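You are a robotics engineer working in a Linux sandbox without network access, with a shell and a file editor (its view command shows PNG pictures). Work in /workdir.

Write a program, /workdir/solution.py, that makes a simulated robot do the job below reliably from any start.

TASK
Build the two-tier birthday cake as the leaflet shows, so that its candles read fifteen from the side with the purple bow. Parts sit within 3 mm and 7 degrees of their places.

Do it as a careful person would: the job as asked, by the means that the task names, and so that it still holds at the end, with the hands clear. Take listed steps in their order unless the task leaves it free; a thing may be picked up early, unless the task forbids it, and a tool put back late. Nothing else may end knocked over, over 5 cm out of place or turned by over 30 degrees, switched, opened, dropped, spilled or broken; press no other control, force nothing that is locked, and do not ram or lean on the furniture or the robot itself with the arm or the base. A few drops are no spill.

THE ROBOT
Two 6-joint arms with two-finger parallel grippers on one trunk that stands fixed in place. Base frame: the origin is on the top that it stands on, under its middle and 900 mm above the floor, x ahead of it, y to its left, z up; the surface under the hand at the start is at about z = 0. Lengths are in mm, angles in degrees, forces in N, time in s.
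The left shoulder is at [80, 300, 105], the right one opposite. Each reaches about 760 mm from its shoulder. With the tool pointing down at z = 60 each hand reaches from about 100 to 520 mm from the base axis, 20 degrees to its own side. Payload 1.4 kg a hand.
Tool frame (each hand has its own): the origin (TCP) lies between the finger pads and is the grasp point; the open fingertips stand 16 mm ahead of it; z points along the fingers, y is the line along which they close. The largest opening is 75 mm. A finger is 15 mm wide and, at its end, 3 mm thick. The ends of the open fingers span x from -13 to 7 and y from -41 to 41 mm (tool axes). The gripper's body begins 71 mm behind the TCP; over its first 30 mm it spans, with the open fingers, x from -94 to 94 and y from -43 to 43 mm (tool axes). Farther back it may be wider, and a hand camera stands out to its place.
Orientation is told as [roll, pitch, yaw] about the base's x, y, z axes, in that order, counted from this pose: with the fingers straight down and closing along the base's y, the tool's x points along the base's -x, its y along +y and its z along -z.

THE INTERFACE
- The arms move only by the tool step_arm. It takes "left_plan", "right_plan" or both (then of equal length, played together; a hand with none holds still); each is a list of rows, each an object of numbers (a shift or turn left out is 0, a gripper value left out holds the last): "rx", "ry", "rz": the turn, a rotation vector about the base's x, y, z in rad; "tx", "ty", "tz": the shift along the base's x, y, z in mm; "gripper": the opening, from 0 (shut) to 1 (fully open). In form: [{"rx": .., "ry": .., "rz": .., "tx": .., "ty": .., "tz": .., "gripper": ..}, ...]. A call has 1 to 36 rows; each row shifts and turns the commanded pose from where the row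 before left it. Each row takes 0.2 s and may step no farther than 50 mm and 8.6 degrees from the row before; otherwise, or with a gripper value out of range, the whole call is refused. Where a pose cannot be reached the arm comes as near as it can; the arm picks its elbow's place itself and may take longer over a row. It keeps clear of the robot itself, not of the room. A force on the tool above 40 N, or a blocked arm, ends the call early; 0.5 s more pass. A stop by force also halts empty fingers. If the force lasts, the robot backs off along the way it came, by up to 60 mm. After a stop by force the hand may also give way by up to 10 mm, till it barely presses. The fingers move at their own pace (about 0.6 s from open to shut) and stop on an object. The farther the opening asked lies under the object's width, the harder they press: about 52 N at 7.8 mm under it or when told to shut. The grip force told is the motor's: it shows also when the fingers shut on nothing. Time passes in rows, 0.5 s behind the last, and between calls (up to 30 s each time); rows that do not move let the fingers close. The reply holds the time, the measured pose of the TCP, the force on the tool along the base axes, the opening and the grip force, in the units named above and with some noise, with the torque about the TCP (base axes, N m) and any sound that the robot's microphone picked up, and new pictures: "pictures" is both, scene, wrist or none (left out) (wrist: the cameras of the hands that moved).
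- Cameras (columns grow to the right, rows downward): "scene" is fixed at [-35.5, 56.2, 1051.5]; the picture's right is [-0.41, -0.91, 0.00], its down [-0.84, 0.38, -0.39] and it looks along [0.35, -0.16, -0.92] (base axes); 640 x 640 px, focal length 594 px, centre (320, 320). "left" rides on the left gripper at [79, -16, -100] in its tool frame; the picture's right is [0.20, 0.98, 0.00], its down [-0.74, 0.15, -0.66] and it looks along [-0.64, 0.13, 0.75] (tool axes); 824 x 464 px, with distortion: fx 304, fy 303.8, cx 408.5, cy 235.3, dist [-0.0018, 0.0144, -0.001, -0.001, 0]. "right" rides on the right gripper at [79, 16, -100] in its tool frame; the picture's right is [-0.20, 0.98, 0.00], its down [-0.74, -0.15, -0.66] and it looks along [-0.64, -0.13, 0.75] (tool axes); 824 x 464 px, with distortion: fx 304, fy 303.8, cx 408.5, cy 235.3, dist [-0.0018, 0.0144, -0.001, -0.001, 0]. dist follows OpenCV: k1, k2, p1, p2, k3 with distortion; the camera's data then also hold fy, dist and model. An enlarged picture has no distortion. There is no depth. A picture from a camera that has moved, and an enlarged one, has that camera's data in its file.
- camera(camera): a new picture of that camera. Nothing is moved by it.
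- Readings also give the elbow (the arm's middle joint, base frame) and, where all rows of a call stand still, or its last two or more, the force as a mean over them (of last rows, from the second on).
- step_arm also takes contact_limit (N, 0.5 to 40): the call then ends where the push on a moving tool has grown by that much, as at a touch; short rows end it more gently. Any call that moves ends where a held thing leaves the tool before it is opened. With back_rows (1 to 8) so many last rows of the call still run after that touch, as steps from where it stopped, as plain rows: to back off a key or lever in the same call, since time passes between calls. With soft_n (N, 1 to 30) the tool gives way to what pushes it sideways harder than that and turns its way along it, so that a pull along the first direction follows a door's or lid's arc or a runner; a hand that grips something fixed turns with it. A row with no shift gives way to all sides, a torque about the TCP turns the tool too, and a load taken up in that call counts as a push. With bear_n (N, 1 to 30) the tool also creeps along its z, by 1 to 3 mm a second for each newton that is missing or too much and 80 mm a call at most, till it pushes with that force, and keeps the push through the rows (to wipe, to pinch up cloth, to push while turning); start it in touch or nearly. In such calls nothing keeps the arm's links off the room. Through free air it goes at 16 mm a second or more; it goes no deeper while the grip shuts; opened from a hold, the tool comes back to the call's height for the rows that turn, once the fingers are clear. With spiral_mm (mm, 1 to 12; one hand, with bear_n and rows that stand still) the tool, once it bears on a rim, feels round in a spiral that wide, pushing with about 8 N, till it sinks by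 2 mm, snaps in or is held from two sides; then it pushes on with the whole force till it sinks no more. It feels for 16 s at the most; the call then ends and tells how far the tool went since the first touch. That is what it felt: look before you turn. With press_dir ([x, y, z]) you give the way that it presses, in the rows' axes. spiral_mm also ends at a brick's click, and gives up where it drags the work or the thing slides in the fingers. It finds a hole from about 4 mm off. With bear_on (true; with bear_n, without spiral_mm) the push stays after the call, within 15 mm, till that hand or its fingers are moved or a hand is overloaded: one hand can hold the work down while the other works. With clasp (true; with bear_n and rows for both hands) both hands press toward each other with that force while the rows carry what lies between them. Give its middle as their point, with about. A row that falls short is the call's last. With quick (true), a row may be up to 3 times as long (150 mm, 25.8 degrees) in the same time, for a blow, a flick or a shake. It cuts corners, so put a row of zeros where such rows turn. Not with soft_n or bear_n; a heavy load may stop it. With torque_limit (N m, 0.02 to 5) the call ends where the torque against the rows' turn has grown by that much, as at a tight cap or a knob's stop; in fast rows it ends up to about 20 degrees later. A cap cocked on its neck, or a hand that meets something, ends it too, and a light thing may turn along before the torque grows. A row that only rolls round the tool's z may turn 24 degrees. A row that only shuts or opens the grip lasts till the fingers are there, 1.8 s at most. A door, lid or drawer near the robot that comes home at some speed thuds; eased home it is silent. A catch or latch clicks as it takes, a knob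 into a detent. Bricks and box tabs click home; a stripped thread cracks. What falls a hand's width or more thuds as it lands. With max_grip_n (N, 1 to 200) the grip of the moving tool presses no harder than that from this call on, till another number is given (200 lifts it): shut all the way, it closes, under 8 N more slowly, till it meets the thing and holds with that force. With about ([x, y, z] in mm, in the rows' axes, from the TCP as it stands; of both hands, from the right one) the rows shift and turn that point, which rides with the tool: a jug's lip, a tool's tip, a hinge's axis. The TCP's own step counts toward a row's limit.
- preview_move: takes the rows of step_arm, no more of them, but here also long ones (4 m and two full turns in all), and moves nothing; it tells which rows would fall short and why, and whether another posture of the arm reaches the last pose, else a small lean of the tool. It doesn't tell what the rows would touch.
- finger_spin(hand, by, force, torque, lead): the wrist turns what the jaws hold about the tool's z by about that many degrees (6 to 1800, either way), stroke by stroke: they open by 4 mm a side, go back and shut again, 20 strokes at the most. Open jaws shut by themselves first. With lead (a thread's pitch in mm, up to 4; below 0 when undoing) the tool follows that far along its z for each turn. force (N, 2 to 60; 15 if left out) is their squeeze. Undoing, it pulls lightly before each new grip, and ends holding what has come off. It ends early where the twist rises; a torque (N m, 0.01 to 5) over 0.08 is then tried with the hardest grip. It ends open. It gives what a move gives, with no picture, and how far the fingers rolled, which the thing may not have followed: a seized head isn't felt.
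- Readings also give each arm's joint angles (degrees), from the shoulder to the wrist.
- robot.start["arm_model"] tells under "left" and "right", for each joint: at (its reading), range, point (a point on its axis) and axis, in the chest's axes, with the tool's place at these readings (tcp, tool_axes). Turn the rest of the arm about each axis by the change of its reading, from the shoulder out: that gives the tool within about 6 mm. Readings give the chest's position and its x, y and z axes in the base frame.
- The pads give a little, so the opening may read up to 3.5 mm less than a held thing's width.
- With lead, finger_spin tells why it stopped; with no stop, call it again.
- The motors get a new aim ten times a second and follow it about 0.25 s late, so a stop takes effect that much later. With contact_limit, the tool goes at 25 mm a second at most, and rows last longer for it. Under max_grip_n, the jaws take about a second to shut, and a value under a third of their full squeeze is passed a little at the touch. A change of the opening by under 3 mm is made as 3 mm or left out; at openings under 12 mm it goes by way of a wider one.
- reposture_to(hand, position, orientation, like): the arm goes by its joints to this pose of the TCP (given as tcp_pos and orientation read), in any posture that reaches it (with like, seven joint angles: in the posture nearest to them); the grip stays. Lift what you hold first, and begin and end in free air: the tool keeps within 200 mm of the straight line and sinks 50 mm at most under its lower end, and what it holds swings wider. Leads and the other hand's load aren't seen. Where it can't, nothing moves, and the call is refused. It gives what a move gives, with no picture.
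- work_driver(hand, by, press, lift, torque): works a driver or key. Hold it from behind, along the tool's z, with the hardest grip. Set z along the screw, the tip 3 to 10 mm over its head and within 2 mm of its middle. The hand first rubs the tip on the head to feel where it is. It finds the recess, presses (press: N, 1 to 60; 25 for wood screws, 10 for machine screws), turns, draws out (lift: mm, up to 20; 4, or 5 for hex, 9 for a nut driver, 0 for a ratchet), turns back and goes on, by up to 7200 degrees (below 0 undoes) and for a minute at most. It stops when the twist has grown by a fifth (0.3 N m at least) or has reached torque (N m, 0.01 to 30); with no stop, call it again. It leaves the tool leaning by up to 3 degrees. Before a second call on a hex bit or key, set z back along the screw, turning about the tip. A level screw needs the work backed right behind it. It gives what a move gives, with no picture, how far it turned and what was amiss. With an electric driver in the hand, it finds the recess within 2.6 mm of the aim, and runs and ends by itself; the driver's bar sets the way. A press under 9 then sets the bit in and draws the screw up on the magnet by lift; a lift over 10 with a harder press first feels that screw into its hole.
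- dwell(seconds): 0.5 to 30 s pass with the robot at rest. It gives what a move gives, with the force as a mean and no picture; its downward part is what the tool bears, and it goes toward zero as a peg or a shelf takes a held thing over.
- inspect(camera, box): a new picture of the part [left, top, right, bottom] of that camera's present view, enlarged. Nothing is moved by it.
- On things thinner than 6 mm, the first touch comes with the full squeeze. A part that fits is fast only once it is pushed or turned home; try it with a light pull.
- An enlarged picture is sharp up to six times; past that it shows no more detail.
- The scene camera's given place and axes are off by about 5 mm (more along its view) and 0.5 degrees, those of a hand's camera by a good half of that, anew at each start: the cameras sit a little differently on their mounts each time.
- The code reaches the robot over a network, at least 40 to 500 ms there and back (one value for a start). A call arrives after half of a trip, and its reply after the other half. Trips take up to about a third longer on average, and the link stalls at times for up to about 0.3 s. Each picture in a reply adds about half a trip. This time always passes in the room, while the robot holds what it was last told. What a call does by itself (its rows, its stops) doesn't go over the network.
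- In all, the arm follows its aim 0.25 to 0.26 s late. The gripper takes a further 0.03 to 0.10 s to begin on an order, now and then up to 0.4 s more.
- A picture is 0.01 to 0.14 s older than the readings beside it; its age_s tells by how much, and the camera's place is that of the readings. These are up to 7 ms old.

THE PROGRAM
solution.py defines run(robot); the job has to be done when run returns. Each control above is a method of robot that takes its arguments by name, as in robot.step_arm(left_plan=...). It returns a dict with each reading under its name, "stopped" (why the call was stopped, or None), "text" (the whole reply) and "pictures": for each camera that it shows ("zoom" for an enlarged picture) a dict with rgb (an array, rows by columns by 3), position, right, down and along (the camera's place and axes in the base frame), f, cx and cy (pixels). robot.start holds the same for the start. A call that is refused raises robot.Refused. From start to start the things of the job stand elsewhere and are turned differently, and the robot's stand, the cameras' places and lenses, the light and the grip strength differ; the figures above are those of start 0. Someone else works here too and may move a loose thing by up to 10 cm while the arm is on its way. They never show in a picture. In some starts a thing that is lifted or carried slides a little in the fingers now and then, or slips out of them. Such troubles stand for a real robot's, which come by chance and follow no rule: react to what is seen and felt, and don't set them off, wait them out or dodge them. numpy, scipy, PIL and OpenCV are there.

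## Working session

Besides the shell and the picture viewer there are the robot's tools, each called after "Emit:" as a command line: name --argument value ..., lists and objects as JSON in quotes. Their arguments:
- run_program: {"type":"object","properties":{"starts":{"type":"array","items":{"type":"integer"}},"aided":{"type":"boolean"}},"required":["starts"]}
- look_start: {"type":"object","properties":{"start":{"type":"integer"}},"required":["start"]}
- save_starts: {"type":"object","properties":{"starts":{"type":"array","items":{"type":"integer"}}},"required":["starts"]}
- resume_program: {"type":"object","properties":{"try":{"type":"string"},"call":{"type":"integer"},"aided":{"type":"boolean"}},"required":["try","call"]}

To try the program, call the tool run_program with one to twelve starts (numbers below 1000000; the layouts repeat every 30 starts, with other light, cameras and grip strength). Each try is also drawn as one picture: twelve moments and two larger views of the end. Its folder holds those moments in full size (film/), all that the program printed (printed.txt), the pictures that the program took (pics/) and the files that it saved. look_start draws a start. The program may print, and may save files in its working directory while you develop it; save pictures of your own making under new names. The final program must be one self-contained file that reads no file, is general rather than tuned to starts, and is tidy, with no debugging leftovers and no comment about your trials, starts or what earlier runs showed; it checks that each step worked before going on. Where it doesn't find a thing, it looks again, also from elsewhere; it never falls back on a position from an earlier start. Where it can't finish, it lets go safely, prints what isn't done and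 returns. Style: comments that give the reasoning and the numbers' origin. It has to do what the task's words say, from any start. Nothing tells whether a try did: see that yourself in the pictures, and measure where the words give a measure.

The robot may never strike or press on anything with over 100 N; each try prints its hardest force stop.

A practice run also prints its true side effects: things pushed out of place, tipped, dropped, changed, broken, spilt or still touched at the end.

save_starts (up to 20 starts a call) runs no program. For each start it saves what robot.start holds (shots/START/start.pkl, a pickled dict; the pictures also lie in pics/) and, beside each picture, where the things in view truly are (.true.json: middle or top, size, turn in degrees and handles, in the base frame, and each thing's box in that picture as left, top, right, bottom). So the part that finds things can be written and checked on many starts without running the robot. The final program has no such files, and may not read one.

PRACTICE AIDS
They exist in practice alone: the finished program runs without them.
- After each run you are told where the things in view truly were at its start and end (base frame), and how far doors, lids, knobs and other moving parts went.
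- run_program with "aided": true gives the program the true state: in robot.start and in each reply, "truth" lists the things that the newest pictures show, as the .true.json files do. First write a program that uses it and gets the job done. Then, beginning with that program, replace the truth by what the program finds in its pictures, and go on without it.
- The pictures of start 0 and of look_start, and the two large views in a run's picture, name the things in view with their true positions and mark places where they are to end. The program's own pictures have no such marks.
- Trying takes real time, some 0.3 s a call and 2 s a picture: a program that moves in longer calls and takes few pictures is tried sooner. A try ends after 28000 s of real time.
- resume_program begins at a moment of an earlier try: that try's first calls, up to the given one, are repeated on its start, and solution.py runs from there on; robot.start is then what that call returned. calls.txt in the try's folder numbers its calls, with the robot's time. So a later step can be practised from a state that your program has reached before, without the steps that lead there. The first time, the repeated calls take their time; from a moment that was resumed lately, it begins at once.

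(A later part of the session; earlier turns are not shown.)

```bash
cd /workdir; sed -n 150,437p src/c_vision.py
```

```text
        grey = change.mean(-1, keepdims=True)
        sharp = np.sqrt(grey[..., 0] ** 2 + 2 * ((change - grey) ** 2).sum(-1))
        before, here, after = sharp[:, 1:-3], sharp[:, 2:-2], sharp[:, 3:-1]
        inner, outer = np.maximum(fits[:, :-6], fits[:, 1:-5]), np.minimum(fits[:, 6:], fits[:, 5:-1])
        score = here / (here + 14) * (0.1 + 0.9 * inner) * (1 - 0.6 * outer)
        self.score = np.where((here >= before) & (here > after), score, 0)
        self.where = t[3:-3] + np.clip(0.5 * (after - before) / (2 * here - before - after + 1e-6), -0.5, 0.5)

    def field(self, blur):
        """Each line's edge scores, blurred so that a near miss still counts, with zeros at its ends."""
        t = np.arange(-self.reach, self.reach + 1)
        near = np.exp(-2 * ((t[:, None] - t) / max(self.reach / 7, 1.0) ** blur) ** 2).astype(np.float32)
        return np.pad(np.sqrt(np.sqrt(self.score.astype(np.float32) ** 4 @ near)), ((0, 0), (1, 1)))

    def refine(self, twist, spread_):
        """Least squares on the nearest good edges: the twist, its information and the share that fits.

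        Blur and exposure move all edges outward or inward alike; that shift is a seventh unknown.
        """
        J = np.c_[self.J, np.ones(self.count)]
        prior = np.zeros((7, 7))
        prior[:6, :6], prior[6, 6] = np.linalg.inv(spread_), 1 / 0.3 ** 2
        start = np.r_[twist, 0]
        x, rows = start.copy(), np.arange(self.count)
        for slack in (1.5, 1.2, 0.9, 0.7, 0.6, 0.6):
            miss = self.where - (J @ (x - start))[:, None]
            pull = self.score * np.exp(-0.5 * (miss / np.hypot(slack, self.noise)[:, None]) ** 2)
            k = pull.argmax(1)
            self.trust = pull[rows, k] / (pull[rows, k] + 0.15) * 1.15
            # Neighbouring points err alike: a whole outline counts as 25 independent ones at most.
            weight = self.trust / self.noise ** 2 * min(1, 25 / self.count)
            H = (J.T * weight) @ J
            x = x + np.linalg.solve(H + prior, J.T @ (weight * miss[rows, k]) - prior @ x)
        self.edges = self.where[rows, k]
        information = H[:6, :6] - np.outer(H[:6, 6], H[6, :6]) / (H[6, 6] + prior[6, 6])
        return x[:6], information, float(np.minimum(pull[rows, k] / 0.35, 1).mean())


def search(sets, twist, spread_, rng):
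    """The twist, within the spread, that puts most of these Lines on edges (cross-entropy method)."""
    root = np.linalg.cholesky(spread_ + 1e-12 * np.eye(6))
    mean, cloud = np.linalg.solve(root, twist), np.eye(6) * 1.2
    for blur in np.linspace(1, 0, 5):
        tries = np.vstack([mean, mean + rng.standard_normal((400, 6)) @ cloud.T])
        merit = -0.5 * (tries ** 2).sum(1)
        for lines in sets:
            shifts = np.rint((tries @ root.T - twist) @ lines.J.T).astype(int) + lines.reach + 1
            merit += 60 * lines.field(blur)[np.arange(lines.count), np.clip(shifts, 0, 2 * lines.reach + 2)].mean(1)
        best = tries[np.argsort(-merit)[:25]]
        mean, cloud = best[0], np.linalg.cholesky(np.cov(best.T) + 1e-4 * np.eye(6))
    return root @ mean


# ---------------------------------------------------------------- the filter

class ArmState:
    """An arm at one moment: joint readings, their last direction of travel, opening and load."""

    def __init__(self, q, travel, width, load=0.0):
        self.q, self.travel, self.width, self.load = q, travel, width, load


class Thing:
    """A shape with its pose: in the base frame, or in the tool frame of the hand that holds it."""

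    def __init__(self, shape, T):
        self.shape, self.T, self.hand, self.index = shape, T, None, None
        self.looks = shape       # the shape that it shows: a soft thing gives in a grip
        self.stood = T           # its pose when it was last picked up
        self.enough = 0.6        # the share of its outline that has to be found before it is gripped


# An arm's unknowns: joint offsets, give under weight (per N m), play, the camera's twist on its
# mount, the twist of the arm's foot, and a remainder for each joint that holds only near the
# present posture. Means and spreads are those that calibrations of this robot come to.
OFFSET, GIVE, PLAY, MOUNT, FOOT, REST = (slice(6 * k, 6 * k + 6) for k in range(6))
REST_SPREAD = np.array([0.12, 0.06, 0.08, 0.14, 0.14, 0.15]) * DEG
ARM_MEAN = np.r_[np.array([0, 0, -0.5, 0, 0, 0, 0, 0.07, 0.15, 0.26, 0.4, 0, -0.16, -0.03, 0, -0.06, -0.1, -0.09]) * DEG,
                 np.zeros(10), -1 * DEG, np.zeros(7)]
ARM_SPREAD = np.r_[np.array([0.4, 0.8, 1, 3, 2, 3, 0.001, 0.06, 0.15, 0.25, 0.4, 0.001, *[0.06] * 6]) * DEG,
                   [2.5] * 3, [0.25 * DEG] * 3, 15, 6, 5, 0.4 * DEG, 0.6 * DEG, 0.01 * DEG, REST_SPREAD]
ARMS_SIZE = 2 * len(ARM_MEAN)


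def carry(T):
    """6 x 6: a frame's twist as the twist of a pose T that rides on it."""
    R, p = T[:3, :3], T[:3, 3]
    return np.block([[R.T, (cross(np.eye(3), p) @ R).T], [np.zeros((3, 3)), R.T]])


class World:
    """A Kalman filter over the errors of both arms and the poses of all things."""

    def __init__(self, arms):
        self.errors = {hand: ARM_MEAN.copy() for hand in HANDS}
        self.block = {"left": slice(0, ARMS_SIZE // 2), "right": slice(ARMS_SIZE // 2, ARMS_SIZE)}
        self.P = np.diag(np.tile(ARM_SPREAD ** 2, 2))
        self.things, self.first, self.arms = [], arms, arms
        self.rng = np.random.default_rng(0)
        self.shunned = {hand: [] for hand in HANDS}      # readings at which a move has failed

    # -- arms

    def arm_moved(self, hand, state):
        """Takes new readings. The remainder fades over some 25 degrees of travel."""
        before, self.arms = self.arms.get(hand), {**self.arms, hand: state}
        if before is not None:
            keep = np.exp(-np.linalg.norm(state.q - before.q) / (25 * DEG))
            rest = np.arange(len(self.P))[self.block[hand]][REST]
            self.errors[hand][REST] *= keep
            self.P[rest] *= keep
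            self.P[:, rest] *= keep
            self.P[rest, rest] += (1 - keep ** 2) * REST_SPREAD ** 2

    def is_present(self, hand, state):
        return np.abs(state.q - self.arms[hand].q).max() < 0.5 * DEG

    def forget_arms(self):
        """Keeps of the arms only that the fingertips lay within some 3 mm of their first readings."""
        self.P[:ARMS_SIZE], self.P[:, :ARMS_SIZE] = 0, 0
        self.P[:ARMS_SIZE, :ARMS_SIZE] = np.diag(np.tile(ARM_SPREAD ** 2, 2))
        for hand, state in self.first.items():
            T = self.tool(hand, self.first)
            effect, extra = self.arm_effect(hand, state, T)
            spread_, information = effect @ self.P @ effect.T + extra, np.diag([1 / 3 ** 2] * 3 + [0] * 3)
            miss = to_twist(inv(T) @ forward(hand, state.q))
            self.update(effect, spread_, information,
                        spread_ @ np.linalg.solve(np.eye(6) + information @ spread_, information @ miss))

    def foot(self, hand):
        return pose(BASE[hand]) @ from_twist(self.errors[hand][FOOT]) @ pose(-BASE[hand])

    def slip(self, hand, q, load, travel=0, rest=0):
        """By how much the joints truly stand off the readings q."""
        e = self.errors[hand]
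        return e[OFFSET] + e[GIVE] * weight_torques(q, load) + e[PLAY] * travel + e[REST] * rest

    def true_joints(self, hand, state):
        return state.q + self.slip(hand, state.q, state.load, state.travel, self.is_present(hand, state))

    def tool(self, hand, arms=None):
        return self.foot(hand) @ forward(hand, self.true_joints(hand, (arms or self.arms)[hand]))

    def chain_at(self, hand, q, load=0.0):
        """Where the tool and the joints truly are at readings q (..., 6)."""
        tool, points = chain(hand, q + self.slip(hand, q, load))
        return self.foot(hand) @ tool, apply(self.foot(hand), points)

    def readings_for(self, hand, T, load=0.0, travel=0, rest=0):
        """What the joints read when the tool truly stands at poses T (..., 4, 4)."""
        q = inverse(hand, inv(self.foot(hand)) @ T)
        return q - self.slip(hand, q - self.errors[hand][OFFSET], load, travel, rest)

    def mount(self, hand):
        return CAMERA[hand] @ from_twist(self.errors[hand][MOUNT])

    def camera(self, view):
        return self.tool(view.hand, view.arms) @ self.mount(view.hand)

    def arm_effect(self, hand, state, T):
        """How the unknowns move a pose T that rides on the hand, and the spread that they leave out."""
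        T = inv(self.foot(hand)) @ T
        J = joint_twists(hand, self.true_joints(hand, state), T)
        present = self.is_present(hand, state)
        effect = np.zeros((6, len(self.P)))
        effect[:, self.block[hand]] = np.hstack([J, J * weight_torques(state.q, state.load), J * state.travel,
                                                 np.zeros((6, 6)), carry(shifted(T, -BASE[hand])), J * present])
        return effect, (J * REST_SPREAD ** 2) @ J.T * (not present)

    def arm_solids(self, hand, state, with_camera=True):
        return arm_solids(hand, self.true_joints(hand, state), state.width, with_camera).at(self.foot(hand))

    # -- things

    def add(self, shape, T, spread_):
        thing = Thing(shape, T)
        thing.index = slice(len(self.P), len(self.P) + 6)
        self.P = np.pad(self.P, (0, 6))
        self.things.append(thing)
        self.reset(thing, T, spread_)
        return thing

    def remove(self, thing):
        keep = np.delete(np.arange(len(self.P)), thing.index)
        self.P = self.P[np.ix_(keep, keep)]
        self.things.remove(thing)
        for k, other in enumerate(self.things):
            other.index = slice(ARMS_SIZE + 6 * k, ARMS_SIZE + 6 * k + 6)

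    def reset(self, thing, T, spread_):
        thing.T = T
        self.P[thing.index] = self.P[:, thing.index] = 0
        self.loosen(thing, spread_)

    def loosen(self, thing, spread_):
        """Adds doubt: (mm, degrees) for all axes alike, or six numbers along the thing's own."""
        spread_ = np.repeat(spread_, 6 // len(spread_)) * np.repeat([1, DEG], 3)
        if thing.shape.round:
            spread_[5] = 1e-3
        self.P[thing.index, thing.index] += np.diag(spread_ ** 2)

    def named(self, *shapes):
        return [t for t in self.things if t.shape in shapes]

    def where(self, thing, arms=None):
        return self.tool(thing.hand, arms) @ thing.T if thing.hand else thing.T

    def hand_to(self, thing, hand):
        """From now on the thing rides on this hand, or on none."""
        T = self.where(thing)
        change = np.eye(len(self.P))
        for holder, sign in ((thing.hand, 1), (hand, -1)):
            if holder:
                change[thing.index] += sign * self.arm_effect(holder, self.arms[holder], T @ thing.shape.middle)[0]
        self.P = change @ self.P @ change.T
        thing.hand, thing.T, thing.looks = hand, inv(self.tool(hand)) @ T if hand else T, thing.shape

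    def solids(self, without=(), arms=None):
        return [t.shape.solids.at(self.where(t, arms)) for t in self.things if t not in without]

    def blockers(self, view, without=()):
        arms = [self.arm_solids(hand, state, hand != view.hand) for hand, state in view.arms.items()]
        return Solids.join(arms + self.solids(without, view.arms))

    # -- measuring

    def seen_from(self, view, thing):
        """The thing in the camera's frame, how the unknowns move it there, and its spread there."""
        T = inv(self.camera(view)) @ self.where(thing, view.arms)
        middle = self.where(thing, view.arms) @ thing.shape.middle
        effect, extra = np.zeros((6, len(self.P))), np.diag([0.1 ** 2] * 3 + [(0.05 * DEG) ** 2] * 3)
        effect[:, thing.index] = np.eye(6)
        if thing.hand != view.hand:
            for hand, sign in ((thing.hand, 1), (view.hand, -1)):
                if hand:
                    part, more = self.arm_effect(hand, view.arms[hand], middle)
                    effect, extra = effect + sign * part, extra + more
        effect[:, self.block[view.hand]][:, MOUNT] = -carry(T @ thing.shape.middle)
        return T, effect, effect @ self.P @ effect.T + extra

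    def lines(self, view, thing, T, spread_):
        """The Lines of a thing if it stood at T in the camera's frame, or None if it is out of sight."""
        centre = (T @ thing.shape.middle)[:3, 3]
        if angle_between(centre, UP) > 1.0 + thing.shape.radius / np.linalg.norm(centre):
            return None
        camera, blockers = self.camera(view), self.blockers(view, [thing])
        lines = Lines(view, thing.looks, T, lambda points: blockers.hide(camera[:3, 3], apply(camera @ T, points), 0.7), spread_)
        return lines if lines.count else None

    def fit(self, view, thing, guess=None):
        """Fits the outline in one view. Gives the lines and what they tell, or None if out of sight."""
        T, effect, spread_ = self.seen_from(view, thing)
        middle = thing.shape.middle
        twist = np.zeros(6) if guess is None else to_twist(inv(T @ middle) @ guess @ middle)
        small = np.diag([0.3 ** 2] * 3 + [(0.2 * DEG) ** 2] * 3)
        for turn in range(4):
            wide = turn == 0 and guess is None
            lines = self.lines(view, thing, thing.shape.moved(T, twist), spread_ if wide else small)
            if lines is None:
                return None
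            before = twist
            if wide and lines.reach > 5:
                twist = search([lines], twist, spread_, self.rng)
                continue
            twist, lines.information, lines.share = lines.refine(twist, spread_)
            if np.abs(lines.J @ (twist - before)).max() < 1.0:
                break
        lines.twist, lines.effect, lines.spread, lines.T = twist, effect, spread_, thing.shape.moved(T, twist)
        lines.surprise = float(np.sqrt(twist @ np.linalg.solve(spread_, twist)))
        return lines

    def update(self, effect, spread_, information, twist):
        """The Kalman update for a relative pose that was found to be off by `twist`."""
        gain = self.P @ effect.T
        step = gain @ np.linalg.solve(spread_, twist)
        self.P = self.P - gain @ np.linalg.solve(np.eye(6) + information @ spread_, information) @ gain.T
        self.P = (self.P + self.P.T) / 2
        for hand in HANDS:
            self.errors[hand] += step[self.block[hand]]
        for thing in self.things:
            thing.T = thing.shape.moved(thing.T, step[thing.index])

    def measure(self, view, thing, guess=None, need=0.5):
        """Fits a thing and, if at least `need` of its outline is found, learns from it."""
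        lines = self.fit(view, thing, guess)
        if lines is not None and lines.share >= need:
            self.update(lines.effect, lines.spread, lines.information, lines.twist)
        return lines
```

```bash
cd /workdir; cat src/d_find.py
```

```text
# ---------------------------------------------------------------- finding things

ON_TABLE = (8, 8, 0.2, 0.1, 0.1, 4)     # the doubt about a flat thing just found: it cannot tip or float


def spot_big_cake(world, view):
    """The large cake in the camera's frame, up to quarter turns, from the holes in its top."""
    pink = likeness(cv2.GaussianBlur(view.rgb, (0, 0), 0.7) / view.cast, "pink") > 0.5
    contours, tree = cv2.findContours(pink.astype(np.uint8), cv2.RETR_CCOMP, cv2.CHAIN_APPROX_NONE)
    spots = []
    for contour, links in zip(contours, tree[0] if contours else ()):
        if links[3] >= 0 and len(contour) > 12:
            centre, (short, long_), _ = cv2.fitEllipse(contour)
            if short > 0.25 * long_ and abs(cv2.contourArea(contour) / (np.pi * short * long_ / 4) - 1) < 0.1:
                spots.append(centre)
    if len(spots) < 6:
        return None
    camera, rays = world.camera(view), view.rays(spots)
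    down = rays @ camera[:3, :3].T
    rays, down = rays[down[:, 2] < -0.1], down[down[:, 2] < -0.1]
    on_top = (camera[:3, 3] + down * ((BIG_TOP - camera[2, 3]) / down[:, 2:])) @ (1, 1j, 0)
    holes = np.array([(x, y, BIG_TOP) for x, y in PILLAR_HOLES + sum(ROSE_HOLES.values(), [])])
    model, best = holes @ (1, 1j, 0), None
    # Any two spots may be neighbouring pillar holes; the other holes have to bear that out.
    for a, b in itertools.permutations(on_top, 2):
        turn = (b - a) / (model[1] - model[0])
        if 0.75 < abs(turn) < 1.3:
            apart = np.abs((a + (model - model[0]) * turn)[:, None] - on_top)
            cost = np.minimum(apart.min(1), 14).sum()
            if (apart.min(1) < 14).sum() >= 6 and (best is None or cost < best[0]):
                best = cost, apart.min(1) < 14, apart.argmin(1), a - model[0] * turn, np.angle(turn)
    if best is None:
        return None
    _, found, match, centre, yaw = best
    start = to_twist(inv(camera) @ pose((centre.real, centre.imag, 0), rot(2, yaw)))
    _, turn, shift = cv2.solvePnP(holes[found], rays[match[found], :2].copy(), np.eye(3), None,
                                  start[3:].copy(), start[:3].copy(), True)
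    T = from_twist(np.r_[shift.ravel(), turn.ravel()])
    seen = apply(T, holes[found])
    return T if np.abs(seen / seen[:, 2:] - rays[match[found]]).max() * view.f[0] < 2 else None


def quarter_turn_nearest(T, like):
    return T @ pose(R=rot(2, np.round(to_twist(inv(T) @ like)[5] / (np.pi / 2)) * np.pi / 2))


def upright(T):
    return pose((T[0, 3], T[1, 3], 0), rot(2, np.arctan2(T[1, 0] - T[0, 1], T[0, 0] + T[1, 1])))


class Votes:
    """Tells how far the views that see a point agree that it has a colour."""

    def __init__(self, world, views):
        self.views = []
        boards = world.named(*BOARDS.values())
        for view in views:
            camera = world.camera(view)
            # The depth of the known solids, with and without the boards, at every sixth pixel.
            coarse = np.stack(np.meshgrid(*(np.arange(0, n + 5, 6) for n in view.size)), -1)
            rays = unit(view.rays(coarse)) @ camera[:3, :3].T
            depth, other = (np.minimum(solids.first_hit(camera[:3, 3], rays, 2), 5000).reshape(coarse.shape[:2])
                            for solids in (world.blockers(view), world.blockers(view, boards)))
            # The cakes, the leaflet and the arms have the parts' colours too: a vote for a point
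            # in front of them counts little.
            worth = np.where(other < np.minimum(depth + 1, 5000), 0.15, 1)
            self.views.append((view, camera.astype(np.float32), np.dstack([depth, worth]).astype(np.float32)))

    def at(self, colours, points):
        """For each colour the least and the most share at the points.

        Half a view is added that doubts the colour, or grants it: where little is seen, neither
        a part nor free space is believed.
        """
        flat = points.reshape(-1, points.shape[-2], 3).astype(np.float32)
        sums = np.zeros((len(colours), 2) + flat.shape[:2], np.float32)
        for view, camera, known in self.views:
            local = (flat - camera[:3, 3]) @ camera[:3, :3]
            pixels = view.pixels(local)
            shown = view.shows(pixels)
            if not shown.any():
                continue
            distance = np.sqrt(np.einsum("ijk,ijk->ij", local, local))
            depth, worth = cv2.split(cv2.remap(known, pixels / 6, None, cv2.INTER_NEAREST))
            shown &= distance < depth + 6
            weight, worth, rgb = np.minimum(1, 450 / distance[shown]), worth[shown], view.colours(pixels)[shown]
            for (ayes, total), colour in zip(sums, colours):
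                like = likeness(rgb, colour)
                ayes[shown] += weight * like * worth
                total[shown] += weight * (1 - like * (1 - worth))
        return [((ayes + np.float32([0, 0.25])[:, None, None]) / (total + 0.5)).reshape((2,) + points.shape[:-1])
                for ayes, total in sums]

    def contrast(self, colour, T, inside, outside):
        """For poses T, how much more of the colour the inside points have than the outside ones."""
        least, most = self.at([colour], apply(T, np.vstack([inside, outside])))[0]
        return least[..., :len(inside)].mean(-1) - most[..., len(inside):].mean(-1)

    def blobs(self, colours, low, high, cell, size):
        """For each colour the middles of its blobs of about this size in a box, the clearest first."""
        cells = np.stack(np.meshgrid(*(np.arange(a, b + 0.01, cell, dtype=np.float32) for a, b in zip(low, high)),
                                     indexing="ij"), -1)
        found = {}
        for colour, (least, most) in zip(colours, self.at(colours, cells)):
            clear = (ndimage.gaussian_filter(least, size / 5 / cell) - 0.7 * ndimage.gaussian_filter(most, 0.8 * size / cell))
            peaks = (clear == ndimage.maximum_filter(clear, int(1.5 * size / cell))) & (clear > 0.08)
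            found[colour] = cells[peaks][np.argsort(-clear[peaks])].astype(float)
        return found


def find_flat(votes, colour, rim, xs, ys):
    """The level pose, facing the robot within 25 degrees, that has the colour just inside a rim."""
    inward = unit(rim.mean(0) - rim)
    best, steps = np.zeros(3), (xs, ys, np.arange(-24, 25, 8))
    for _ in range(2):
        tries = best + np.stack(np.meshgrid(*steps), -1).reshape(-1, 3)
        T = pose(tries * (1, 1, 0), rot(2, np.pi + tries[:, 2] * DEG))
        merit = votes.contrast(colour, T, rim + 14 * inward, rim - 14 * inward)
        best, steps = tries[merit.argmax()], (np.arange(-15, 16, 3), np.arange(-15, 16, 3), np.arange(-6, 6.1, 1.5))
    return T[merit.argmax()], merit.max()


def recalibrate(world, fits):
    """Learns all anew from earlier fits: the arms' errors are too large for one linear step."""
    for thing in world.things:
        world.reset(thing, upright(thing.T), (30, 30, 0.2, 0.1, 0.1, 8))
    world.forget_arms()
    for view, thing, T in fits:
        world.measure(view, thing, T)


def find_landmarks(world, views):
    """Finds the large cake, the boards and the leaflet and, from their looks, the arms' errors."""
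    spotted = [(view, T) for view in views for T in [spot_big_cake(world, view)] if T is not None]
    if not spotted:
        return None
    places = np.array([(world.camera(view) @ T)[:3, 3] for view, T in spotted])
    view, T = spotted[np.linalg.norm(places - np.median(places, axis=0), axis=1).argmin()]
    cake = world.add(BIG_CAKE, upright(world.camera(view) @ T), ON_TABLE)
    expected = [world.seen_from(view, cake)[0] for view, _ in spotted]
    fits = [(view, cake, quarter_turn_nearest(T, near)) for (view, T), near in zip(spotted, expected)
            if np.linalg.norm(T[:3, 3] - near[:3, 3]) < 120]
    for _ in range(2):
        recalibrate(world, fits)

    votes = Votes(world, views)
    plank = border([(140, -130, 10), (140, 130, 10), (-140, 130, 10), (-140, -130, 10)], 45)
    searches = [(BOARDS[hand], "wood", plank, np.arange(160, 600, 20), SIDE[hand] * np.arange(60, 600, 20))
                for hand in HANDS]
    searches.append((LEAFLET, "white", border(PAGE, 60), np.arange(400, 700, 20), np.arange(-450, 250, 20)))
    for shape, *search in searches:
        T, merit = find_flat(votes, *search)
        if merit > 0.25:
            world.add(shape, T, ON_TABLE)
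    for _ in range(2):
        fitted = {(view, thing) for view, thing, _ in fits}
        for view, thing in itertools.product(views, world.things):
            lines = None if (view, thing) in fitted else world.measure(view, thing, need=0.6)
            if lines is not None and lines.share >= 0.6:
                fits.append((view, thing, lines.T))
        recalibrate(world, fits)
    return cake


# Points on the four corners of the bow's loops, above and below the ribbon that runs all round.
BOW = np.array([(101.5 * np.cos(a * DEG), 101.5 * np.sin(a * DEG), z) for z in (26, 42) for a in (-12, -9, 9, 12)])


def bow_shares(world, views, cake):
    """For each quarter turn of the large cake, how purple the bow's place is and how well it is seen."""
    points = apply(cake.T @ pose(R=rot(2, np.arange(4) * np.pi / 2)), BOW)
    outward, purple, seen = unit((points - cake.T[:3, 3]) * (1, 1, 0)), np.zeros(4), np.zeros(4)
    for view in views:
        camera = world.camera(view)
        pixels = view.pixels(apply(inv(camera), points))
        free = ~world.blockers(view, [cake]).hide(camera[:3, 3], points.reshape(-1, 3), 3).reshape(4, -1)
        weight = view.shows(pixels) * free * np.clip(3 * (unit(camera[:3, 3] - points) * outward).sum(-1) - 0.3, 0, 1)
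        purple += (weight * likeness(view.colours(pixels), "purple")).reshape(4, 2, -1).mean(2).min(1)
        seen += weight.mean(1)
    return purple / (seen + 0.05), seen


def find_upright(votes, colour, inside, outside, low, high):
    """The place on the table or a board at which a round, upright thing's colour stands out most."""
    best, steps = np.zeros(3), [np.arange(a, b + 1, 12) for a, b in zip(low, high)]
    for _ in range(2):
        tries = best + np.stack(np.meshgrid(*steps), -1).reshape(-1, 3)
        merit = votes.contrast(colour, pose(tries), inside, outside)
        best, steps = tries[merit.argmax()], [np.arange(-12, 13, 2)] * 2 + [np.arange(-6, 7, 3) * (high[2] > low[2])]
    return pose(best), merit.max()


def find_bottle(world, views):
    """The open bottle is clear: only its label, 90 to 135 mm up, shows where it stands."""
    T, merit = find_upright(Votes(world, views), "label", np.vstack([circle(22, z, n=8) for z in (100, 120)]),
                            np.vstack([circle(46, z, n=8) for z in (100, 120)]), (400, -100, 0), (760, 640, 0))
    return world.add(BOTTLE, T, ON_TABLE) if merit > 0.17 else None


def find_small_cake(world, views, low, high):
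    """Finds the small cake by its pink top, and its turn by the two dark slots in that."""
    votes = Votes(world, views)
    T, merit = find_upright(votes, "pink", circle(47, SMALL_TOP - 3, n=12), circle(64, SMALL_TOP + 1, n=12), low, high)
    if merit < 0.25:
        return None
    slots = np.array([(x, y + k, SMALL_TOP) for x, y in SLOTS.values() for k in (-3, 0, 3)])
    near = np.stack(np.meshgrid([-3, 0, 3], [-3, 0, 3], [-3, 0, 3]), -1).reshape(-1, 1, 3)
    tries = (shifted(T, near) @ pose(R=rot(2, np.arange(0, 360, 4) * DEG))).reshape(-1, 4, 4)
    beside = np.vstack([slots + (k, 0, 0) for k in (-8, 8)])
    cake = world.add(SMALL_CAKE, tries[votes.contrast("icing", tries, beside, slots).argmax()], (3, 3, 3, 1, 1, 4))
    if line_up(world, views, cake)[0] > 0.5:
        return cake
    world.remove(cake)
    return None


def unrest(shape, T, supports):
    """By how many mm, beyond the models' roughness, a shape at poses T floats or sinks in."""
    corners = apply(T, shape.corners[::max(1, len(shape.corners) // 30)])
    gap = corners[..., 2].min(-1)
    return np.maximum(-gap - 3, 0) + np.maximum(np.minimum(gap, supports.gap(corners, 0).min(-1)) - 4, 0)


def guesses(world, votes, shape, blob, likely):
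    """A few unlike poses near a blob at which the shape's colours lie inside it and not round it."""
    supports = Solids.join(world.solids())

    def merit(T):
        return (sum(votes.contrast(colour, T, *points) for colour, points in shape.samples.items()) / len(shape.samples)
                - 0.01 * unrest(shape, T, supports))

    turns = frame(spread(80), (0.36, 0.48, 0.8))
    if not shape.round:
        turns = np.concatenate([turns[::3] @ rot(2, a) for a in np.arange(0, 360, 45) * DEG])
    heights = next(iter(shape.samples.values()))[0][:, 2]
    anchors = np.arange(0, np.ptp(heights) - 10, 16)
    anchors += (heights.min() + heights.max()) / 2 - anchors.mean()
    tries = np.concatenate([pose(blob, np.concatenate([likely, turns])) @ pose((0, 0, -z)) for z in anchors])
    merits = merit(tries) + np.tile(np.r_[np.full(len(likely), 0.1), np.zeros(len(turns))], len(anchors))
    best, found = merits.max(), []
    while len(found) < 3 and merits.max() > max(0.1, best - 0.2):
        T = tries[merits.argmax()]
        apart = angle_between(tries[:, :3, 2], T[:3, 2])
        merits[np.maximum(apart, angle_between(tries[:, :3, 0], T[:3, 0]) * (not shape.round)) < 50 * DEG] = 0
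        for size in (1, 0.7, 0.4):
            twists = world.rng.standard_normal((80, 6)) * size * np.r_[3, 3, 5, 10 * DEG, 10 * DEG, 15 * DEG]
            near = np.concatenate([T[None], shape.moved(T, twists)])
            near_merits = merit(near)
            T = near[near_merits.argmax()]
        found.append((near_merits.max(), T))
    # A plain rod looks much the same from both ends.
    if found and shape.round and len(shape.samples) == 1:
        found.append((found[0][0] - 0.05, shape.moved(found[0][1], np.array([0, 0, 0, np.pi, 0, 0]))))
    return found


def line_up(world, views, thing):
    """Moves a roughly known thing onto its outlines in several views at once; learns nothing yet.

    Gives the share of its outline that is found there, and the fit in each view.
    """
    ranked = []
    for view in views:
        T, _, spread_ = world.seen_from(view, thing)
        lines = world.lines(view, thing, T, spread_)
        if lines is not None:
            ranked.append((lines.count / lines.whole / np.linalg.norm(T[:3, 3]), view, lines))
    ranked = sorted(ranked, key=lambda r: -r[0])[:6]
    if not ranked:
        return 0, []
    doubt = world.P[thing.index, thing.index].copy()
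    thing.T = thing.shape.moved(thing.T, search([r[2] for r in ranked], np.zeros(6), doubt, world.rng))
    sets = [world.lines(view, thing, world.seen_from(view, thing)[0], doubt / 9) for _, view, _ in ranked]
    thing.T = thing.shape.moved(thing.T, search([s for s in sets if s is not None], np.zeros(6), doubt / 9, world.rng))
    world.reset(thing, thing.T, (0.7, 1.5))
    fits = [(view, lines) for _, view, _ in ranked for lines in [world.fit(view, thing)] if lines is not None]
    world.P[thing.index, thing.index] = doubt
    # As with the votes, a doubting half view is added.
    return sum(lines.share for _, lines in fits) / (len(fits) + 0.5), fits


TABLE = (70, -660, 6), (740, 580, 100)      # the box in which loose things can lie within reach


def is_free(solids, shape, T):
    """Whether a shape's top part lies clear of the solids: its lower end may stick in a hole."""
    return (solids.gap(apply(T, next(iter(shape.samples.values()))[0]), 0) < 0).mean() < 0.35


def find_parts(world, views, wanted, low, high, likely, ghosts=()):
    """Looks for these shapes in a box and adds those that it finds, one for each entry at most.

    likely: the turns that a part most likely has. ghosts: points where a close look found none.
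    """
    colours = {shape: next(iter(shape.samples)) for shape in wanted}
    blobs, added = Votes(world, views).blobs(list(set(colours.values())), low, high, 6, 20), []
    for colour in dict.fromkeys(colours.values()):
        shapes = [shape for shape in wanted if colours[shape] == colour]
        votes, known, found, sure = Votes(world, views), Solids.join(world.solids()), [], []
        for blob in blobs[colour][:8 + 3 * len(shapes)]:
            if len(sure) == len(shapes) or Solids.join([known] + sure).gap(blob[None], 0)[0] < 2:
                continue
            here = []
            for shape in dict.fromkeys(shapes):
                for merit, T in guesses(world, votes, shape, blob, likely):
                    thing = world.add(shape, T, (3, 8))
                    share = line_up(world, views, thing)[0]
                    world.remove(thing)
                    here.append((share + merit / 2 - 0.02 * unrest(shape, thing.T, known), shape, thing.T))
            found += here
            sure += [shape.solids.at(T) for score, shape, T in sorted(here, key=lambda f: -f[0])[:1]
                     if score > 0.95 and is_free(Solids.join([known] + sure), shape, T)]
        # A "5" looks much the same upside down, so of two good fits the one with a likely turn comes first.
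        for score, shape, T in sorted(found, key=lambda f: -f[0] - 0.2 * (np.abs(likely - f[2][:3, :3]).max((1, 2)).min() < 0.4)):
            doubted = any(np.linalg.norm((T @ shape.middle)[:3, 3] - ghost) < 25 for ghost in ghosts)
            if score > (0.95 if doubted else 0.6) and shape in shapes and is_free(Solids.join(world.solids()), shape, T):
                shapes.remove(shape)
                added.append(world.add(shape, T, (2, 5)))
                added[-1].score = score
    return added
```

```bash
cd /workdir; for d in runs/017_start*; do echo "== $d $(tail -1 $d/log.txt | cut -c1-80)"; grep -E 'SETBACK' $d/log.txt | sed 's/; the commanded.*//' | cut -c1-130 | head -14; done
```

```text
== runs/017_start84 [382 t846 c71] Not done: red rose, small cake, crown, candle 1, candle 5.
[193 t439 c31] SETBACK the pillar is not as it was
[347 t751 c49] SETBACK no clear route for the left arm
[348 t754 c50] SETBACK no clear route for the left arm
[349 t757 c51] SETBACK no clear route for the left arm
[378 t820 c54] SETBACK the red rose is not as it was
[380 t823 c55] SETBACK no clear route for the left arm
[380 t823 c55] SETBACK no clear route for the left arm
[380 t823 c56] SETBACK no clear route for the left arm
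[380 t823 c56] SETBACK no clear route for the left arm
[380 t823 c57] SETBACK no clear route for the left arm
[380 t823 c58] SETBACK no clear route for the left arm
[380 t823 c58] SETBACK no clear route for the left arm
[380 t823 c59] SETBACK no clear route for the left arm
[380 t823 c59] SETBACK no clear route for the left arm
== runs/017_start85 [1100 t2383 c145] Not done: small cake, crown, candle 1, candle 5.
[80 t248 c28] SETBACK no clear route for the right arm
[117 t321 c32] SETBACK the pillar is not as it was
[233 t617 c44] SETBACK the pillar is not as it was
[258 t673 c47] SETBACK the pillar is not as it was
[283 t722 c49] SETBACK the pillar is not as it was
[743 t1723 c112] SETBACK the yellow rose could not be made out in the hand
[743 t1723 c113] SETBACK no clear route for the left arm
[743 t1723 c113] SETBACK no clear route for the left arm
[743 t1723 c114] SETBACK no clear route for the left arm
[743 t1723 c114] SETBACK no clear route for the left arm
[898 t2054 c127] SETBACK no clear route for the left arm
[1077 t2341 c143] SETBACK the small cake does not find its way in
[1081 t2350 c144] SETBACK no clear route for the right arm
[1082 t2351 c144] SETBACK no clear route for the right arm
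== runs/017_start86 [479 t803 c68] Not done: yellow rose, red rose, red rose, small cake, crown, can
[61 t159 c8] SETBACK no clear route for the left arm
[154 t334 c31] SETBACK the pillar cannot be made out above its place
[236 t452 c38] SETBACK no clear route for the left arm
[237 t455 c39] SETBACK no clear route for the left arm
[256 t491 c43] SETBACK the yellow rose cannot be made out above its place
[290 t543 c48] SETBACK no clear route for the right arm
[366 t642 c52] SETBACK the red rose does not find its way in
[425 t707 c54] SETBACK the red rose does not find its way in
[477 t795 c57] SETBACK the red rose is not seen in its place
[477 t795 c57] SETBACK no clear route for the left arm
[479 t803 c59] SETBACK no clear route for the left arm
[479 t803 c62] SETBACK no clear route for the left arm
[479 t803 c64] SETBACK no clear route for the left arm
[479 t803 c65] SETBACK no clear route for the left arm
== runs/017_start87 [1362 t2750 c101] Not done: small cake, crown, candle 1, candle 5.
[243 t442 c33] SETBACK the left arm stopped: out of reach
[493 t794 c48] SETBACK the small cake does not find its way in
[505 t812 c48] SETBACK the small cake could not be got to its place with that grip
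[685 t1176 c57] SETBACK the small cake is not seen in its place
[704 t1223 c61] SETBACK no clear route for the right arm
== runs/017_start88 [1232 t2432 c101] Not done: small cake, crown, candle 1, candle 5.
[97 t260 c30] SETBACK the pillar is not as it was
[604 t1106 c65] SETBACK the small cake does not find its way in
[615 t1126 c65] SETBACK the small cake could not be got to its place with that grip
[835 t1569 c76] SETBACK the small cake does not find its way in
[846 t1589 c76] SETBACK the small cake could not be got to its place with that grip
[1063 t2038 c88] SETBACK the small cake does not find its way in
[1074 t2057 c89] SETBACK the small cake could not be got to its place with that grip
[1209 t2390 c97] SETBACK the small cake cannot be made out above its place
[1216 t2399 c98] SETBACK the small cake cannot be made out above its place
[1223 t2410 c99] SETBACK the small cake cannot be made out above its place
[1226 t2418 c101] SETBACK the right arm stopped: stopped in row 9 (right hand): the held thing left the tool
[1228 t2422 c101] SETBACK the small cake has slipped out
[1230 t2424 c101] SETBACK the small cake has slipped out
== runs/017_start89 [1319 t2725 c99] Not done: small cake, crown, candle 1, candle 5.
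[87 t236 c26] SETBACK the right arm stopped: out of reach
[469 t854 c52] SETBACK the small cake does not find its way in
[481 t880 c52] SETBACK the small cake could not be got to its place with that grip
[609 t1180 c58] SETBACK the right arm stopped: stopped in row 1 (right hand): the held thing left the tool
[702 t1303 c62] SETBACK the small cake does not find its way in
[714 t1330 c62] SETBACK the small cake could not be got to its place with that grip
[829 t1598 c68] SETBACK the small cake is not as it was
[949 t1874 c77] SETBACK the small cake is not as it was
[1070 t2150 c86] SETBACK the small cake is not as it was
[1193 t2429 c92] SETBACK the small cake is not as it was
== runs/017_start90 [926 t1956 c116] Not done: small cake, crown, candle 1, candle 5.
[178 t364 c37] SETBACK no clear route for the right arm
[217 t423 c41] SETBACK the yellow rose is not as it was
[221 t429 c42] SETBACK no clear route for the left arm
[221 t429 c42] SETBACK no clear route for the left arm
[221 t429 c43] SETBACK no clear route for the left arm
[221 t429 c43] SETBACK no clear route for the left arm
[524 t1009 c82] SETBACK the right arm stopped: stopped in row 3 (right hand): the held thing left the tool
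[926 t1956 c107] SETBACK no clear route for the left arm
[926 t1956 c108] SETBACK no clear route for the left arm
[926 t1956 c108] SETBACK no clear route for the left arm
[926 t1956 c108] SETBACK no clear route for the left arm
[926 t1956 c109] SETBACK no clear route for the left arm
[926 t1956 c109] SETBACK no clear route for the left arm
[926 t1956 c110] SETBACK no clear route for the left arm
== runs/017_start91 [301 t636 c103] Not done: yellow rose, red rose, red rose, small cake, crown, ca
[240 t487 c44] SETBACK the fingers missed the yellow rose
[244 t496 c45] SETBACK no clear route for the left arm
[244 t496 c45] SETBACK no clear route for the left arm
[244 t496 c45] SETBACK no clear route for the left arm
[244 t496 c45] SETBACK no clear route for the left arm
[299 t599 c55] SETBACK no clear route for the left arm
[299 t599 c61] SETBACK no clear route for the left arm
[299 t599 c67] SETBACK no clear route for the left arm
[299 t599 c73] SETBACK no clear route for the left arm
[299 t599 c79] SETBACK no clear route for the left arm
[299 t599 c85] SETBACK no clear route for the left arm
[299 t599 c90] SETBACK no clear route for the left arm
[299 t599 c97] SETBACK no clear route for the left arm
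[299 t599 c103] SETBACK no clear route for the left arm
== runs/017_start92 [303 t596 c55] Not done: red rose, red rose, small cake, crown, candle 1, candle
[301 t580 c45] SETBACK no clear route for the right arm
[301 t580 c46] SETBACK no clear route for the right arm
[301 t580 c47] SETBACK no clear route for the right arm
[301 t580 c49] SETBACK no clear route for the right arm
[301 t580 c50] SETBACK no clear route for the right arm
[301 t580 c51] SETBACK no clear route for the right arm
[301 t580 c52] SETBACK no clear route for the right arm
[301 t580 c54] SETBACK no clear route for the right arm
[301 t580 c55] SETBACK no clear route for the right arm
== runs/017_start93 [512 t868 c109] Not done: red rose, small cake, crown, candle 1, candle 5.
[214 t411 c45] SETBACK the left arm stopped: out of reach
[219 t418 c46] SETBACK no clear route for the left arm
[222 t421 c47] SETBACK the left arm stopped: out of reach
[298 t555 c60] SETBACK no clear route for the right arm
[298 t555 c62] SETBACK no clear route for the right arm
[500 t820 c74] SETBACK the red rose does not find its way in
[504 t830 c77] SETBACK no clear route for the right arm
[505 t832 c81] SETBACK no clear route for the right arm
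[506 t837 c85] SETBACK no clear route for the right arm
[507 t842 c89] SETBACK no clear route for the right arm
[508 t847 c92] SETBACK no clear route for the right arm
[509 t851 c97] SETBACK no clear route for the right arm
[510 t857 c100] SETBACK no clear route for the right arm
[511 t862 c105] SETBACK no clear route for the right arm
== runs/017_start94 [1384 t2726 c123] Not done: small cake, crown, candle 1, candle 5.
[160 t351 c30] SETBACK the pillar is not as it was
[216 t470 c36] SETBACK the yellow rose is not as it was
[220 t478 c37] SETBACK no clear route for the left arm
[220 t478 c37] SETBACK no clear route for the left arm
[220 t478 c37] SETBACK no clear route for the left arm
[220 t478 c38] SETBACK no clear route for the left arm
[453 t941 c52] SETBACK the left arm stopped: stopped in row 25 (left hand): the force on the tool passed its limit at 46 N (the re
[457 t952 c56] SETBACK no clear route for the left arm
[458 t954 c59] SETBACK no clear route for the left arm
[462 t973 c64] SETBACK no clear route for the right arm
[465 t982 c68] SETBACK no clear route for the right arm
[650 t1264 c81] SETBACK the small cake does not find its way in
[661 t1282 c81] SETBACK the small cake could not be got to its place with that grip
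[793 t1589 c94] SETBACK no clear route for the right arm
== runs/017_start95 [1352 t2777 c124] Not done: small cake, crown, candle 1, candle 5.
[66 t186 c31] SETBACK the pillar is not as it was
[89 t236 c37] SETBACK the pillar is not as it was
[335 t581 c55] SETBACK the red rose does not find its way in
[558 t907 c73] SETBACK the right arm stopped: stopped in row 1 (right hand): the held thing left the tool
[563 t912 c74] SETBACK the small cake is not as it was
```

```bash
cd /workdir; p(){ awk -v a=$2 -v b=$3 '{n=substr($1,2)+0; if(n>=a&&n<=b)print}' runs/$1/log.txt | cut -c1-170; }; p 017_start95 262 360 | grep -v 'poke.*XX' | head -60
```

```text
[266 t511 c54]   see r red rose left 0.90 n80/96 s1.1 [-2.  -1.1 -0.4  3.5  0.1 -0. ] err [-0.1 -1.4 -0.7] tilt 3/1
[266 t511 c54]   see l red rose left 0.94 n181/197 s1.5 [ 0.7  1.5 -1.8 -0.2  0.7 -0. ] err [ 1.  -0.2 -2.3] tilt 3/1
[266 t511 c54] gauge True (0s)
[269 t514 c54]   see r red rose left 0.88 n82/93 s0.3 [-0.1 -0.2  0.  -0.3 -0.2 -0. ] err [ 0.2 -0.  -2. ] tilt 1/5
[269 t514 c54]   see l red rose left 0.95 n177/197 s0.7 [ 0.2  0.1 -0.1  0.   0.2 -0. ] err [ 0.5  0.  -2.1] tilt 1/5
[269 t514 c54] gauge True (0s)
[278 t523 c54] poke (array([ 0.2, -1.2, -1.6]), [-1.8, 2.5, 2.5]) (0s)
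[282 t527 c54]   see r red rose left 0.89 n85/94 s0.4 [-0.1 -0.4 -0.1  0.3 -0.6 -0. ] err [ 0.1 -1.2 -0.8] tilt 0/4
[282 t527 c54]   see l red rose left 0.93 n178/197 s0.7 [ 0.2  0.3 -0.3 -0.1  0.3 -0. ] err [ 0.4 -1.  -1.2] tilt 0/4
[282 t527 c54] gauge True (0s)
[286 t531 c54] poke (array([ 0.3, -0.2, -2.5]), [-4.3, 3.4, 0.1]) (0s)
[290 t535 c54]   see r red rose left 0.88 n81/93 s0.7 [-0.6  0.   0.5 -0.3 -0.5 -0. ] err [ 0.7  0.3 -2.5] tilt 1/4
[290 t535 c54]   see l red rose left 0.93 n179/197 s1.2 [ 0.4  0.1 -0.2  0.   0.7 -0. ] err [ 1.1  0.4 -1.8] tilt 1/4
[290 t535 c54] gauge True (0s)
[291 t536 c54] poke (array([ 0.9, -2. , -1.7]), [-1.2, 1.9, 2.6]) (0s)
[295 t540 c54]   see r red rose left 0.85 n76/95 s0.4 [ 0.1  0.1  0.4  0.4 -0.6 -0. ] err [ 0.  -0.4 -2. ] tilt 1/4
[295 t540 c54]   see l red rose left 0.94 n169/197 s0.8 [ 0.3  0.  -0.  -0.   0.5 -0. ] err [ 0.2 -0.5 -2. ] tilt 0/4
[295 t540 c54] gauge True (0s)
[303 t548 c54] poke (array([-0.5,  0.5, -3.5]), [-0.7, 0.9, 0.6]) (0s)
[308 t554 c55]   see r red rose left 0.89 n80/94 s0.9 [-1.   0.1  0.3  0.4 -0.4 -0. ] err [ 0.4 -0.1 -1.9] tilt 0/5
[308 t554 c55]   see l red rose left 0.95 n173/196 s1.4 [ 0.5 -0.1  0.   0.1  0.8 -0. ] err [ 0.7 -0.4 -1.9] tilt 1/5
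[308 t554 c55] gauge True (0s)
[312 t558 c55] poke (array([-1.3, -0.4, -1.9]), [-2.8, 1.8, 1.6]) (0s)
[316 t561 c55]   see r red rose left 0.89 n83/96 s0.8 [-0.6 -0.2 -0.   0.8 -1.3 -0. ] err [ 0.3  0.4 -2.1] tilt 3/6
[316 t561 c55]   see l red rose left 0.94 n171/197 s1.7 [ 0.6  0.3 -0.4 -0.1  0.9 -0. ] err [ 0.9  0.5 -2.4] tilt 2/6
[316 t561 c55] gauge True (0s)
[324 t570 c55] poke (array([-0.8, -0.4, -2.1]), [-1.1, 0.7, 1.3]) (0s)
[328 t574 c55]   see r red rose left 0.88 n81/96 s0.5 [-0.3 -0.1  0.2 -0.5 -0.9 -0. ] err [ 0.2  0.6 -2.5] tilt 2/6
[328 t574 c55]   see l red rose left 0.94 n176/195 s1.3 [ 0.5  0.  -0.1 -0.   0.7 -0. ] err [ 0.5  0.5 -2.6] tilt 1/6
[328 t574 c55] gauge True (0s)
[334 t580 c55] poke (array([ 0.1, -1.1, -1.8]), [-0.2, 2.5, 3.3]) (0s)
[335 t581 c55] SETBACK the red rose does not find its way in
[336 t582 c55] the red rose does not find its way in
[337 t584 c55] checkpoint 337
[337 t584 c55] plan_held red rose left cost 3.3 w32 z43 lean 44 at None (0s)
[343 t589 c56]   see r red rose left 0.94 n96/114 s0.9 [-1.  -1.5  1.6  0.8 -0.9 -0. ] err [-1.1 -0.6 -0.6] tilt 1/5
[343 t589 c56]   see l red rose left 0.94 n175/197 s2.2 [ 0.8  1.2 -1.4 -0.2  1.1 -0. ] err [ 0.2  0.3 -1.6] tilt 1/5
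[343 t589 c56] gauge True (0s)
[346 t592 c56]   see r red rose left 0.90 n93/109 s0.7 [ 0.  -0.2 -0.  -0.2 -0.8 -0. ] err [ 0.   0.3 -2.5] tilt 1/6
[346 t592 c56]   see l red rose left 0.95 n170/197 s1.1 [ 0.3  0.1 -0.2 -0.1  0.4 -0. ] err [ 0.3  0.3 -2.7] tilt 1/6
[346 t592 c56] gauge True (0s)
[352 t599 c56] poke (array([-1.1,  0.1, -5.2]), [-2.3, 1.7, 0.3]) (0s)
[356 t603 c56]   see r red rose left 0.99 n57/100 s0.7 [ 0.3  0.5  0.1 -1.2  1.4  0. ] err [ 1.1  0.6 -1.9] tilt 3/6
[356 t603 c56]   see l red rose left 0.86 n171/199 s1.0 [ 0.3 -0.5  0.8  0.   0.3 -0. ] err [ 1.  -0.1 -1.3] tilt 3/6
[356 t603 c56] gauge True (0s)
[356 t603 c56] let go [1.3 0.1 1.4] [0.9, -0.2, 3.3]
[360 t608 c56]   see r red rose  0.98 n69/101 s0.5 [-0.3 -0.2 -0.9 -0.4  0.1 -0. ] err [-0.2 -0.4 -1.5] tilt 1/0
```

```bash
cd /workdir; p(){ awk -v a=$2 -v b=$3 '{n=substr($1,2)+0; if(n>=a&&n<=b)print}' runs/$1/log.txt | cut -c1-170; }; p 017_start86 291 385 | head -50; p 017_start93 440 470 | head -20
```

```text
[291 t545 c48] checkpoint 291
[291 t545 c49] plan_held red rose right cost 7.0 w30 z44 lean 40 at [247. 167. 127.] (1s)
[297 t557 c50]   see r red rose left 0.89 n154/154 s1.9 [-1.3 -1.5 -1.2  2.5 -2.5  0. ] err [ 1.7  0.1 -3.2] tilt 75/95
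[297 t557 c50]   see l red rose left 0.85 n95/140 s1.0 [-0.4  0.1  0.1 -1.1  1.8  0. ] err [ 1.4  0.  -3.5] tilt 73/95
[297 t557 c50] gauge True (0s)
[299 t559 c50]   see r red rose left 0.87 n177/177 s0.9 [-0.3 -0.3 -0.4  0.4 -0.4  0. ] err [ 1.6 -0.8 -3.9] tilt 73/95
[299 t559 c50] gauge True (0s)
[301 t563 c50] shut (31.2, 25.8) (0s)
[305 t568 c50]   see r red rose right 0.86 n157/192 s1.2 [-0.2  1.4 -0.9 -1.8 -0.6 -0. ] err [ 1.1  1.3 -4.4] tilt 73/95
[305 t568 c50] gauge True (0s)
[305 t568 c50] plan_held red rose right cost 1.9 w33 z44 lean 41 at None (0s)
[311 t580 c50]   see l red rose right 0.65 n70/81 s1.2 [-1.1 -0.1  0.2  1.2 -6.3 -0. ] err [-5.1  1.8 -1.8] tilt 6/25
[311 t580 c50]   see r red rose right 0.93 n161/189 s1.8 [ 2.  -0.6 -1.3 -1.  -0.4 -0. ] err [-4.3  0.7 -2.8] tilt 7/25
[311 t580 c50] gauge True (0s)
[314 t584 c50]   see l red rose right 0.64 n66/78 s0.7 [ 0.1 -0.2  0.4 -0.4 -1.1 -0. ] err [-4.8  0.3 -2.5] tilt 1/22
[314 t584 c50]   see r red rose right 0.93 n161/189 s0.9 [ 0.3  0.1 -0.2 -0.5 -0.5 -0. ] err [-4.6  0.1 -2.6] tilt 2/22
[314 t584 c50] gauge True (0s)
[317 t587 c50] poke (array([-0.9,  1. , -4.7]), [-1.9, -0.5, 1.9]) (0s)
[322 t592 c51]   see l red rose right 0.65 n68/80 s1.1 [-0.2 -0.7  0.2 -1.5 -2.8 -0. ] err [-5.1  0.  -2.3] tilt 4/21
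[322 t592 c51]   see r red rose right 0.93 n156/180 s1.3 [ 0.6  0.2 -0.4 -0.7 -0.3 -0. ] err [-4.5 -0.3 -2.5] tilt 4/21
[322 t592 c51] gauge True (0s)
[325 t596 c51] poke (array([-1.5,  0.8, -4.4]), [-1.3, 0.1, 1.3]) (0s)
[330 t601 c51]   see l red rose right 0.66 n67/79 s1.0 [ 0.2 -0.6  0.4 -1.4 -2.6 -0. ] err [-5.2 -1.1 -2.5] tilt 3/23
[330 t601 c51]   see r red rose right 0.94 n145/171 s1.3 [ 0.4  0.3 -0.3 -0.6 -0.2 -0. ] err [-4.7 -1.2 -2.5] tilt 4/23
[330 t601 c51] gauge True (0s)
[333 t604 c51] poke (array([-0.6,  1.1, -4.8]), [-2.2, 0.2, 1.4]) (0s)
[338 t610 c51]   see l red rose right 0.63 n63/79 s0.9 [-0.5 -0.8  0.3  0.3 -0.5 -0. ] err [-5.8 -1.2 -2.6] tilt 1/23
[338 t610 c51]   see r red rose right 0.93 n148/173 s1.7 [ 0.6  0.4 -0.4 -0.7  0.   0. ] err [-5.2 -1.3 -2.9] tilt 2/23
[338 t610 c51] gauge True (0s)
[340 t612 c51] poke (array([-0.6, -0.1, -4.5]), [-0.6, -2.3, 2.6]) (0s)
[345 t618 c51]   see l red rose right 0.61 n64/77 s0.7 [-0.1 -0.5  0.1  0.4 -1.6  0. ] err [-5.1 -1.2 -2.5] tilt 2/24
[345 t618 c51]   see r red rose right 0.93 n146/169 s1.5 [ 0.4  0.4 -0.3 -0.9 -0.4 -0. ] err [-4.5 -1.3 -3.7] tilt 2/24
[345 t618 c51] gauge True (0s)
[347 t620 c51] poke (array([-0.4,  0.7, -5.2]), [-1.5, 0.4, 1.3]) (0s)
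[352 t626 c52]   see l red rose right 0.62 n68/79 s0.5 [ 0.  -0.3  0.2 -0.9  0.6  0. ] err [-5.2 -1.5 -2.7] tilt 2/24
[352 t626 c52]   see r red rose right 0.93 n147/171 s0.7 [ 0.1  0.2 -0.1 -0.3 -0.2 -0. ] err [-5.  -1.4 -2.8] tilt 2/24
[352 t626 c52] gauge True (0s)
[354 t628 c52] poke (array([-0.8,  0.3, -4.9]), [-2.3, -1.3, 2.5]) (0s)
[359 t633 c52]   see l red rose right 0.65 n69/78 s1.2 [-0.3 -0.5 -0.2  1.3 -3.  -0. ] err [-4.8 -1.6 -3.4] tilt 3/27
[359 t633 c52]   see r red rose right 0.93 n143/163 s1.7 [ 0.4  0.5 -0.3 -0.5 -0.  -0. ] err [-4.1 -1.7 -3.6] tilt 3/27
[359 t633 c52] gauge True (0s)
[364 t638 c52] poke (array([-1.4, -0.1, -4.4]), [-1.3, -0.1, 0.6]) (0s)
[366 t642 c52] SETBACK the red rose does not find its way in
[367 t643 c52] the red rose does not find its way in
[368 t644 c52] checkpoint 368
[368 t644 c52] plan_held red rose right cost 4.9 w33 z42 lean 59 at None (0s)
[374 t650 c52]   see l red rose right 0.78 n89/108 s1.6 [ 1.7  1.   2.2  2.3 -6.3  0. ] err [-2.9 -1.5 -1.3] tilt 9/24
[374 t650 c52]   see r red rose right 0.86 n144/171 s0.7 [ 0.2  0.1 -0.2  0.7  0.5  0. ] err [-2.8 -1.6 -1.6] tilt 9/24
[374 t650 c52] gauge True (0s)
[377 t653 c52]   see l red rose right 0.75 n90/106 s1.1 [-0.5 -0.1 -0.3 -0.1 -0.6  0. ] err [-3.9 -1.  -1.3] tilt 4/22
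[440 t760 c73] poke (array([ 7.5,  4.1, -4. ]), [-1.9, -1.0, 2.2]) (0s)
[446 t766 c73]   see l red rose right 0.92 n84/93 s0.5 [-0.2  0.3  0.3  0.5  1.1  0. ] err [ 1.1  2.1 -1.5] tilt 3/7
[446 t766 c73]   see r red rose right 0.87 n162/176 s0.4 [ 0.2 -0.   0.1 -0.1 -0.5  0. ] err [ 1.1  2.  -1.6] tilt 3/7
[446 t766 c73] gauge True (0s)
[455 t775 c73] poke (array([10. ,  5.1, -1.3]), [-2.2, -1.6, 1.9]) (0s)
[459 t779 c73]   see l red rose right 0.94 n85/92 s0.9 [-0.8 -0.5 -0.7 -0.1  0.   0. ] err [ 1.4  1.1 -2.1] tilt 4/7
[459 t779 c73]   see r red rose right 0.86 n161/175 s0.7 [ 0.5 -0.1  0.  -0.2 -0.6  0. ] err [ 1.4  0.6 -2.2] tilt 4/7
[459 t779 c73] gauge True (0s)
[468 t787 c73] poke (array([ 7.5,  4.7, -4.4]), [-1.4, -0.1, 1.1]) (0s)
```

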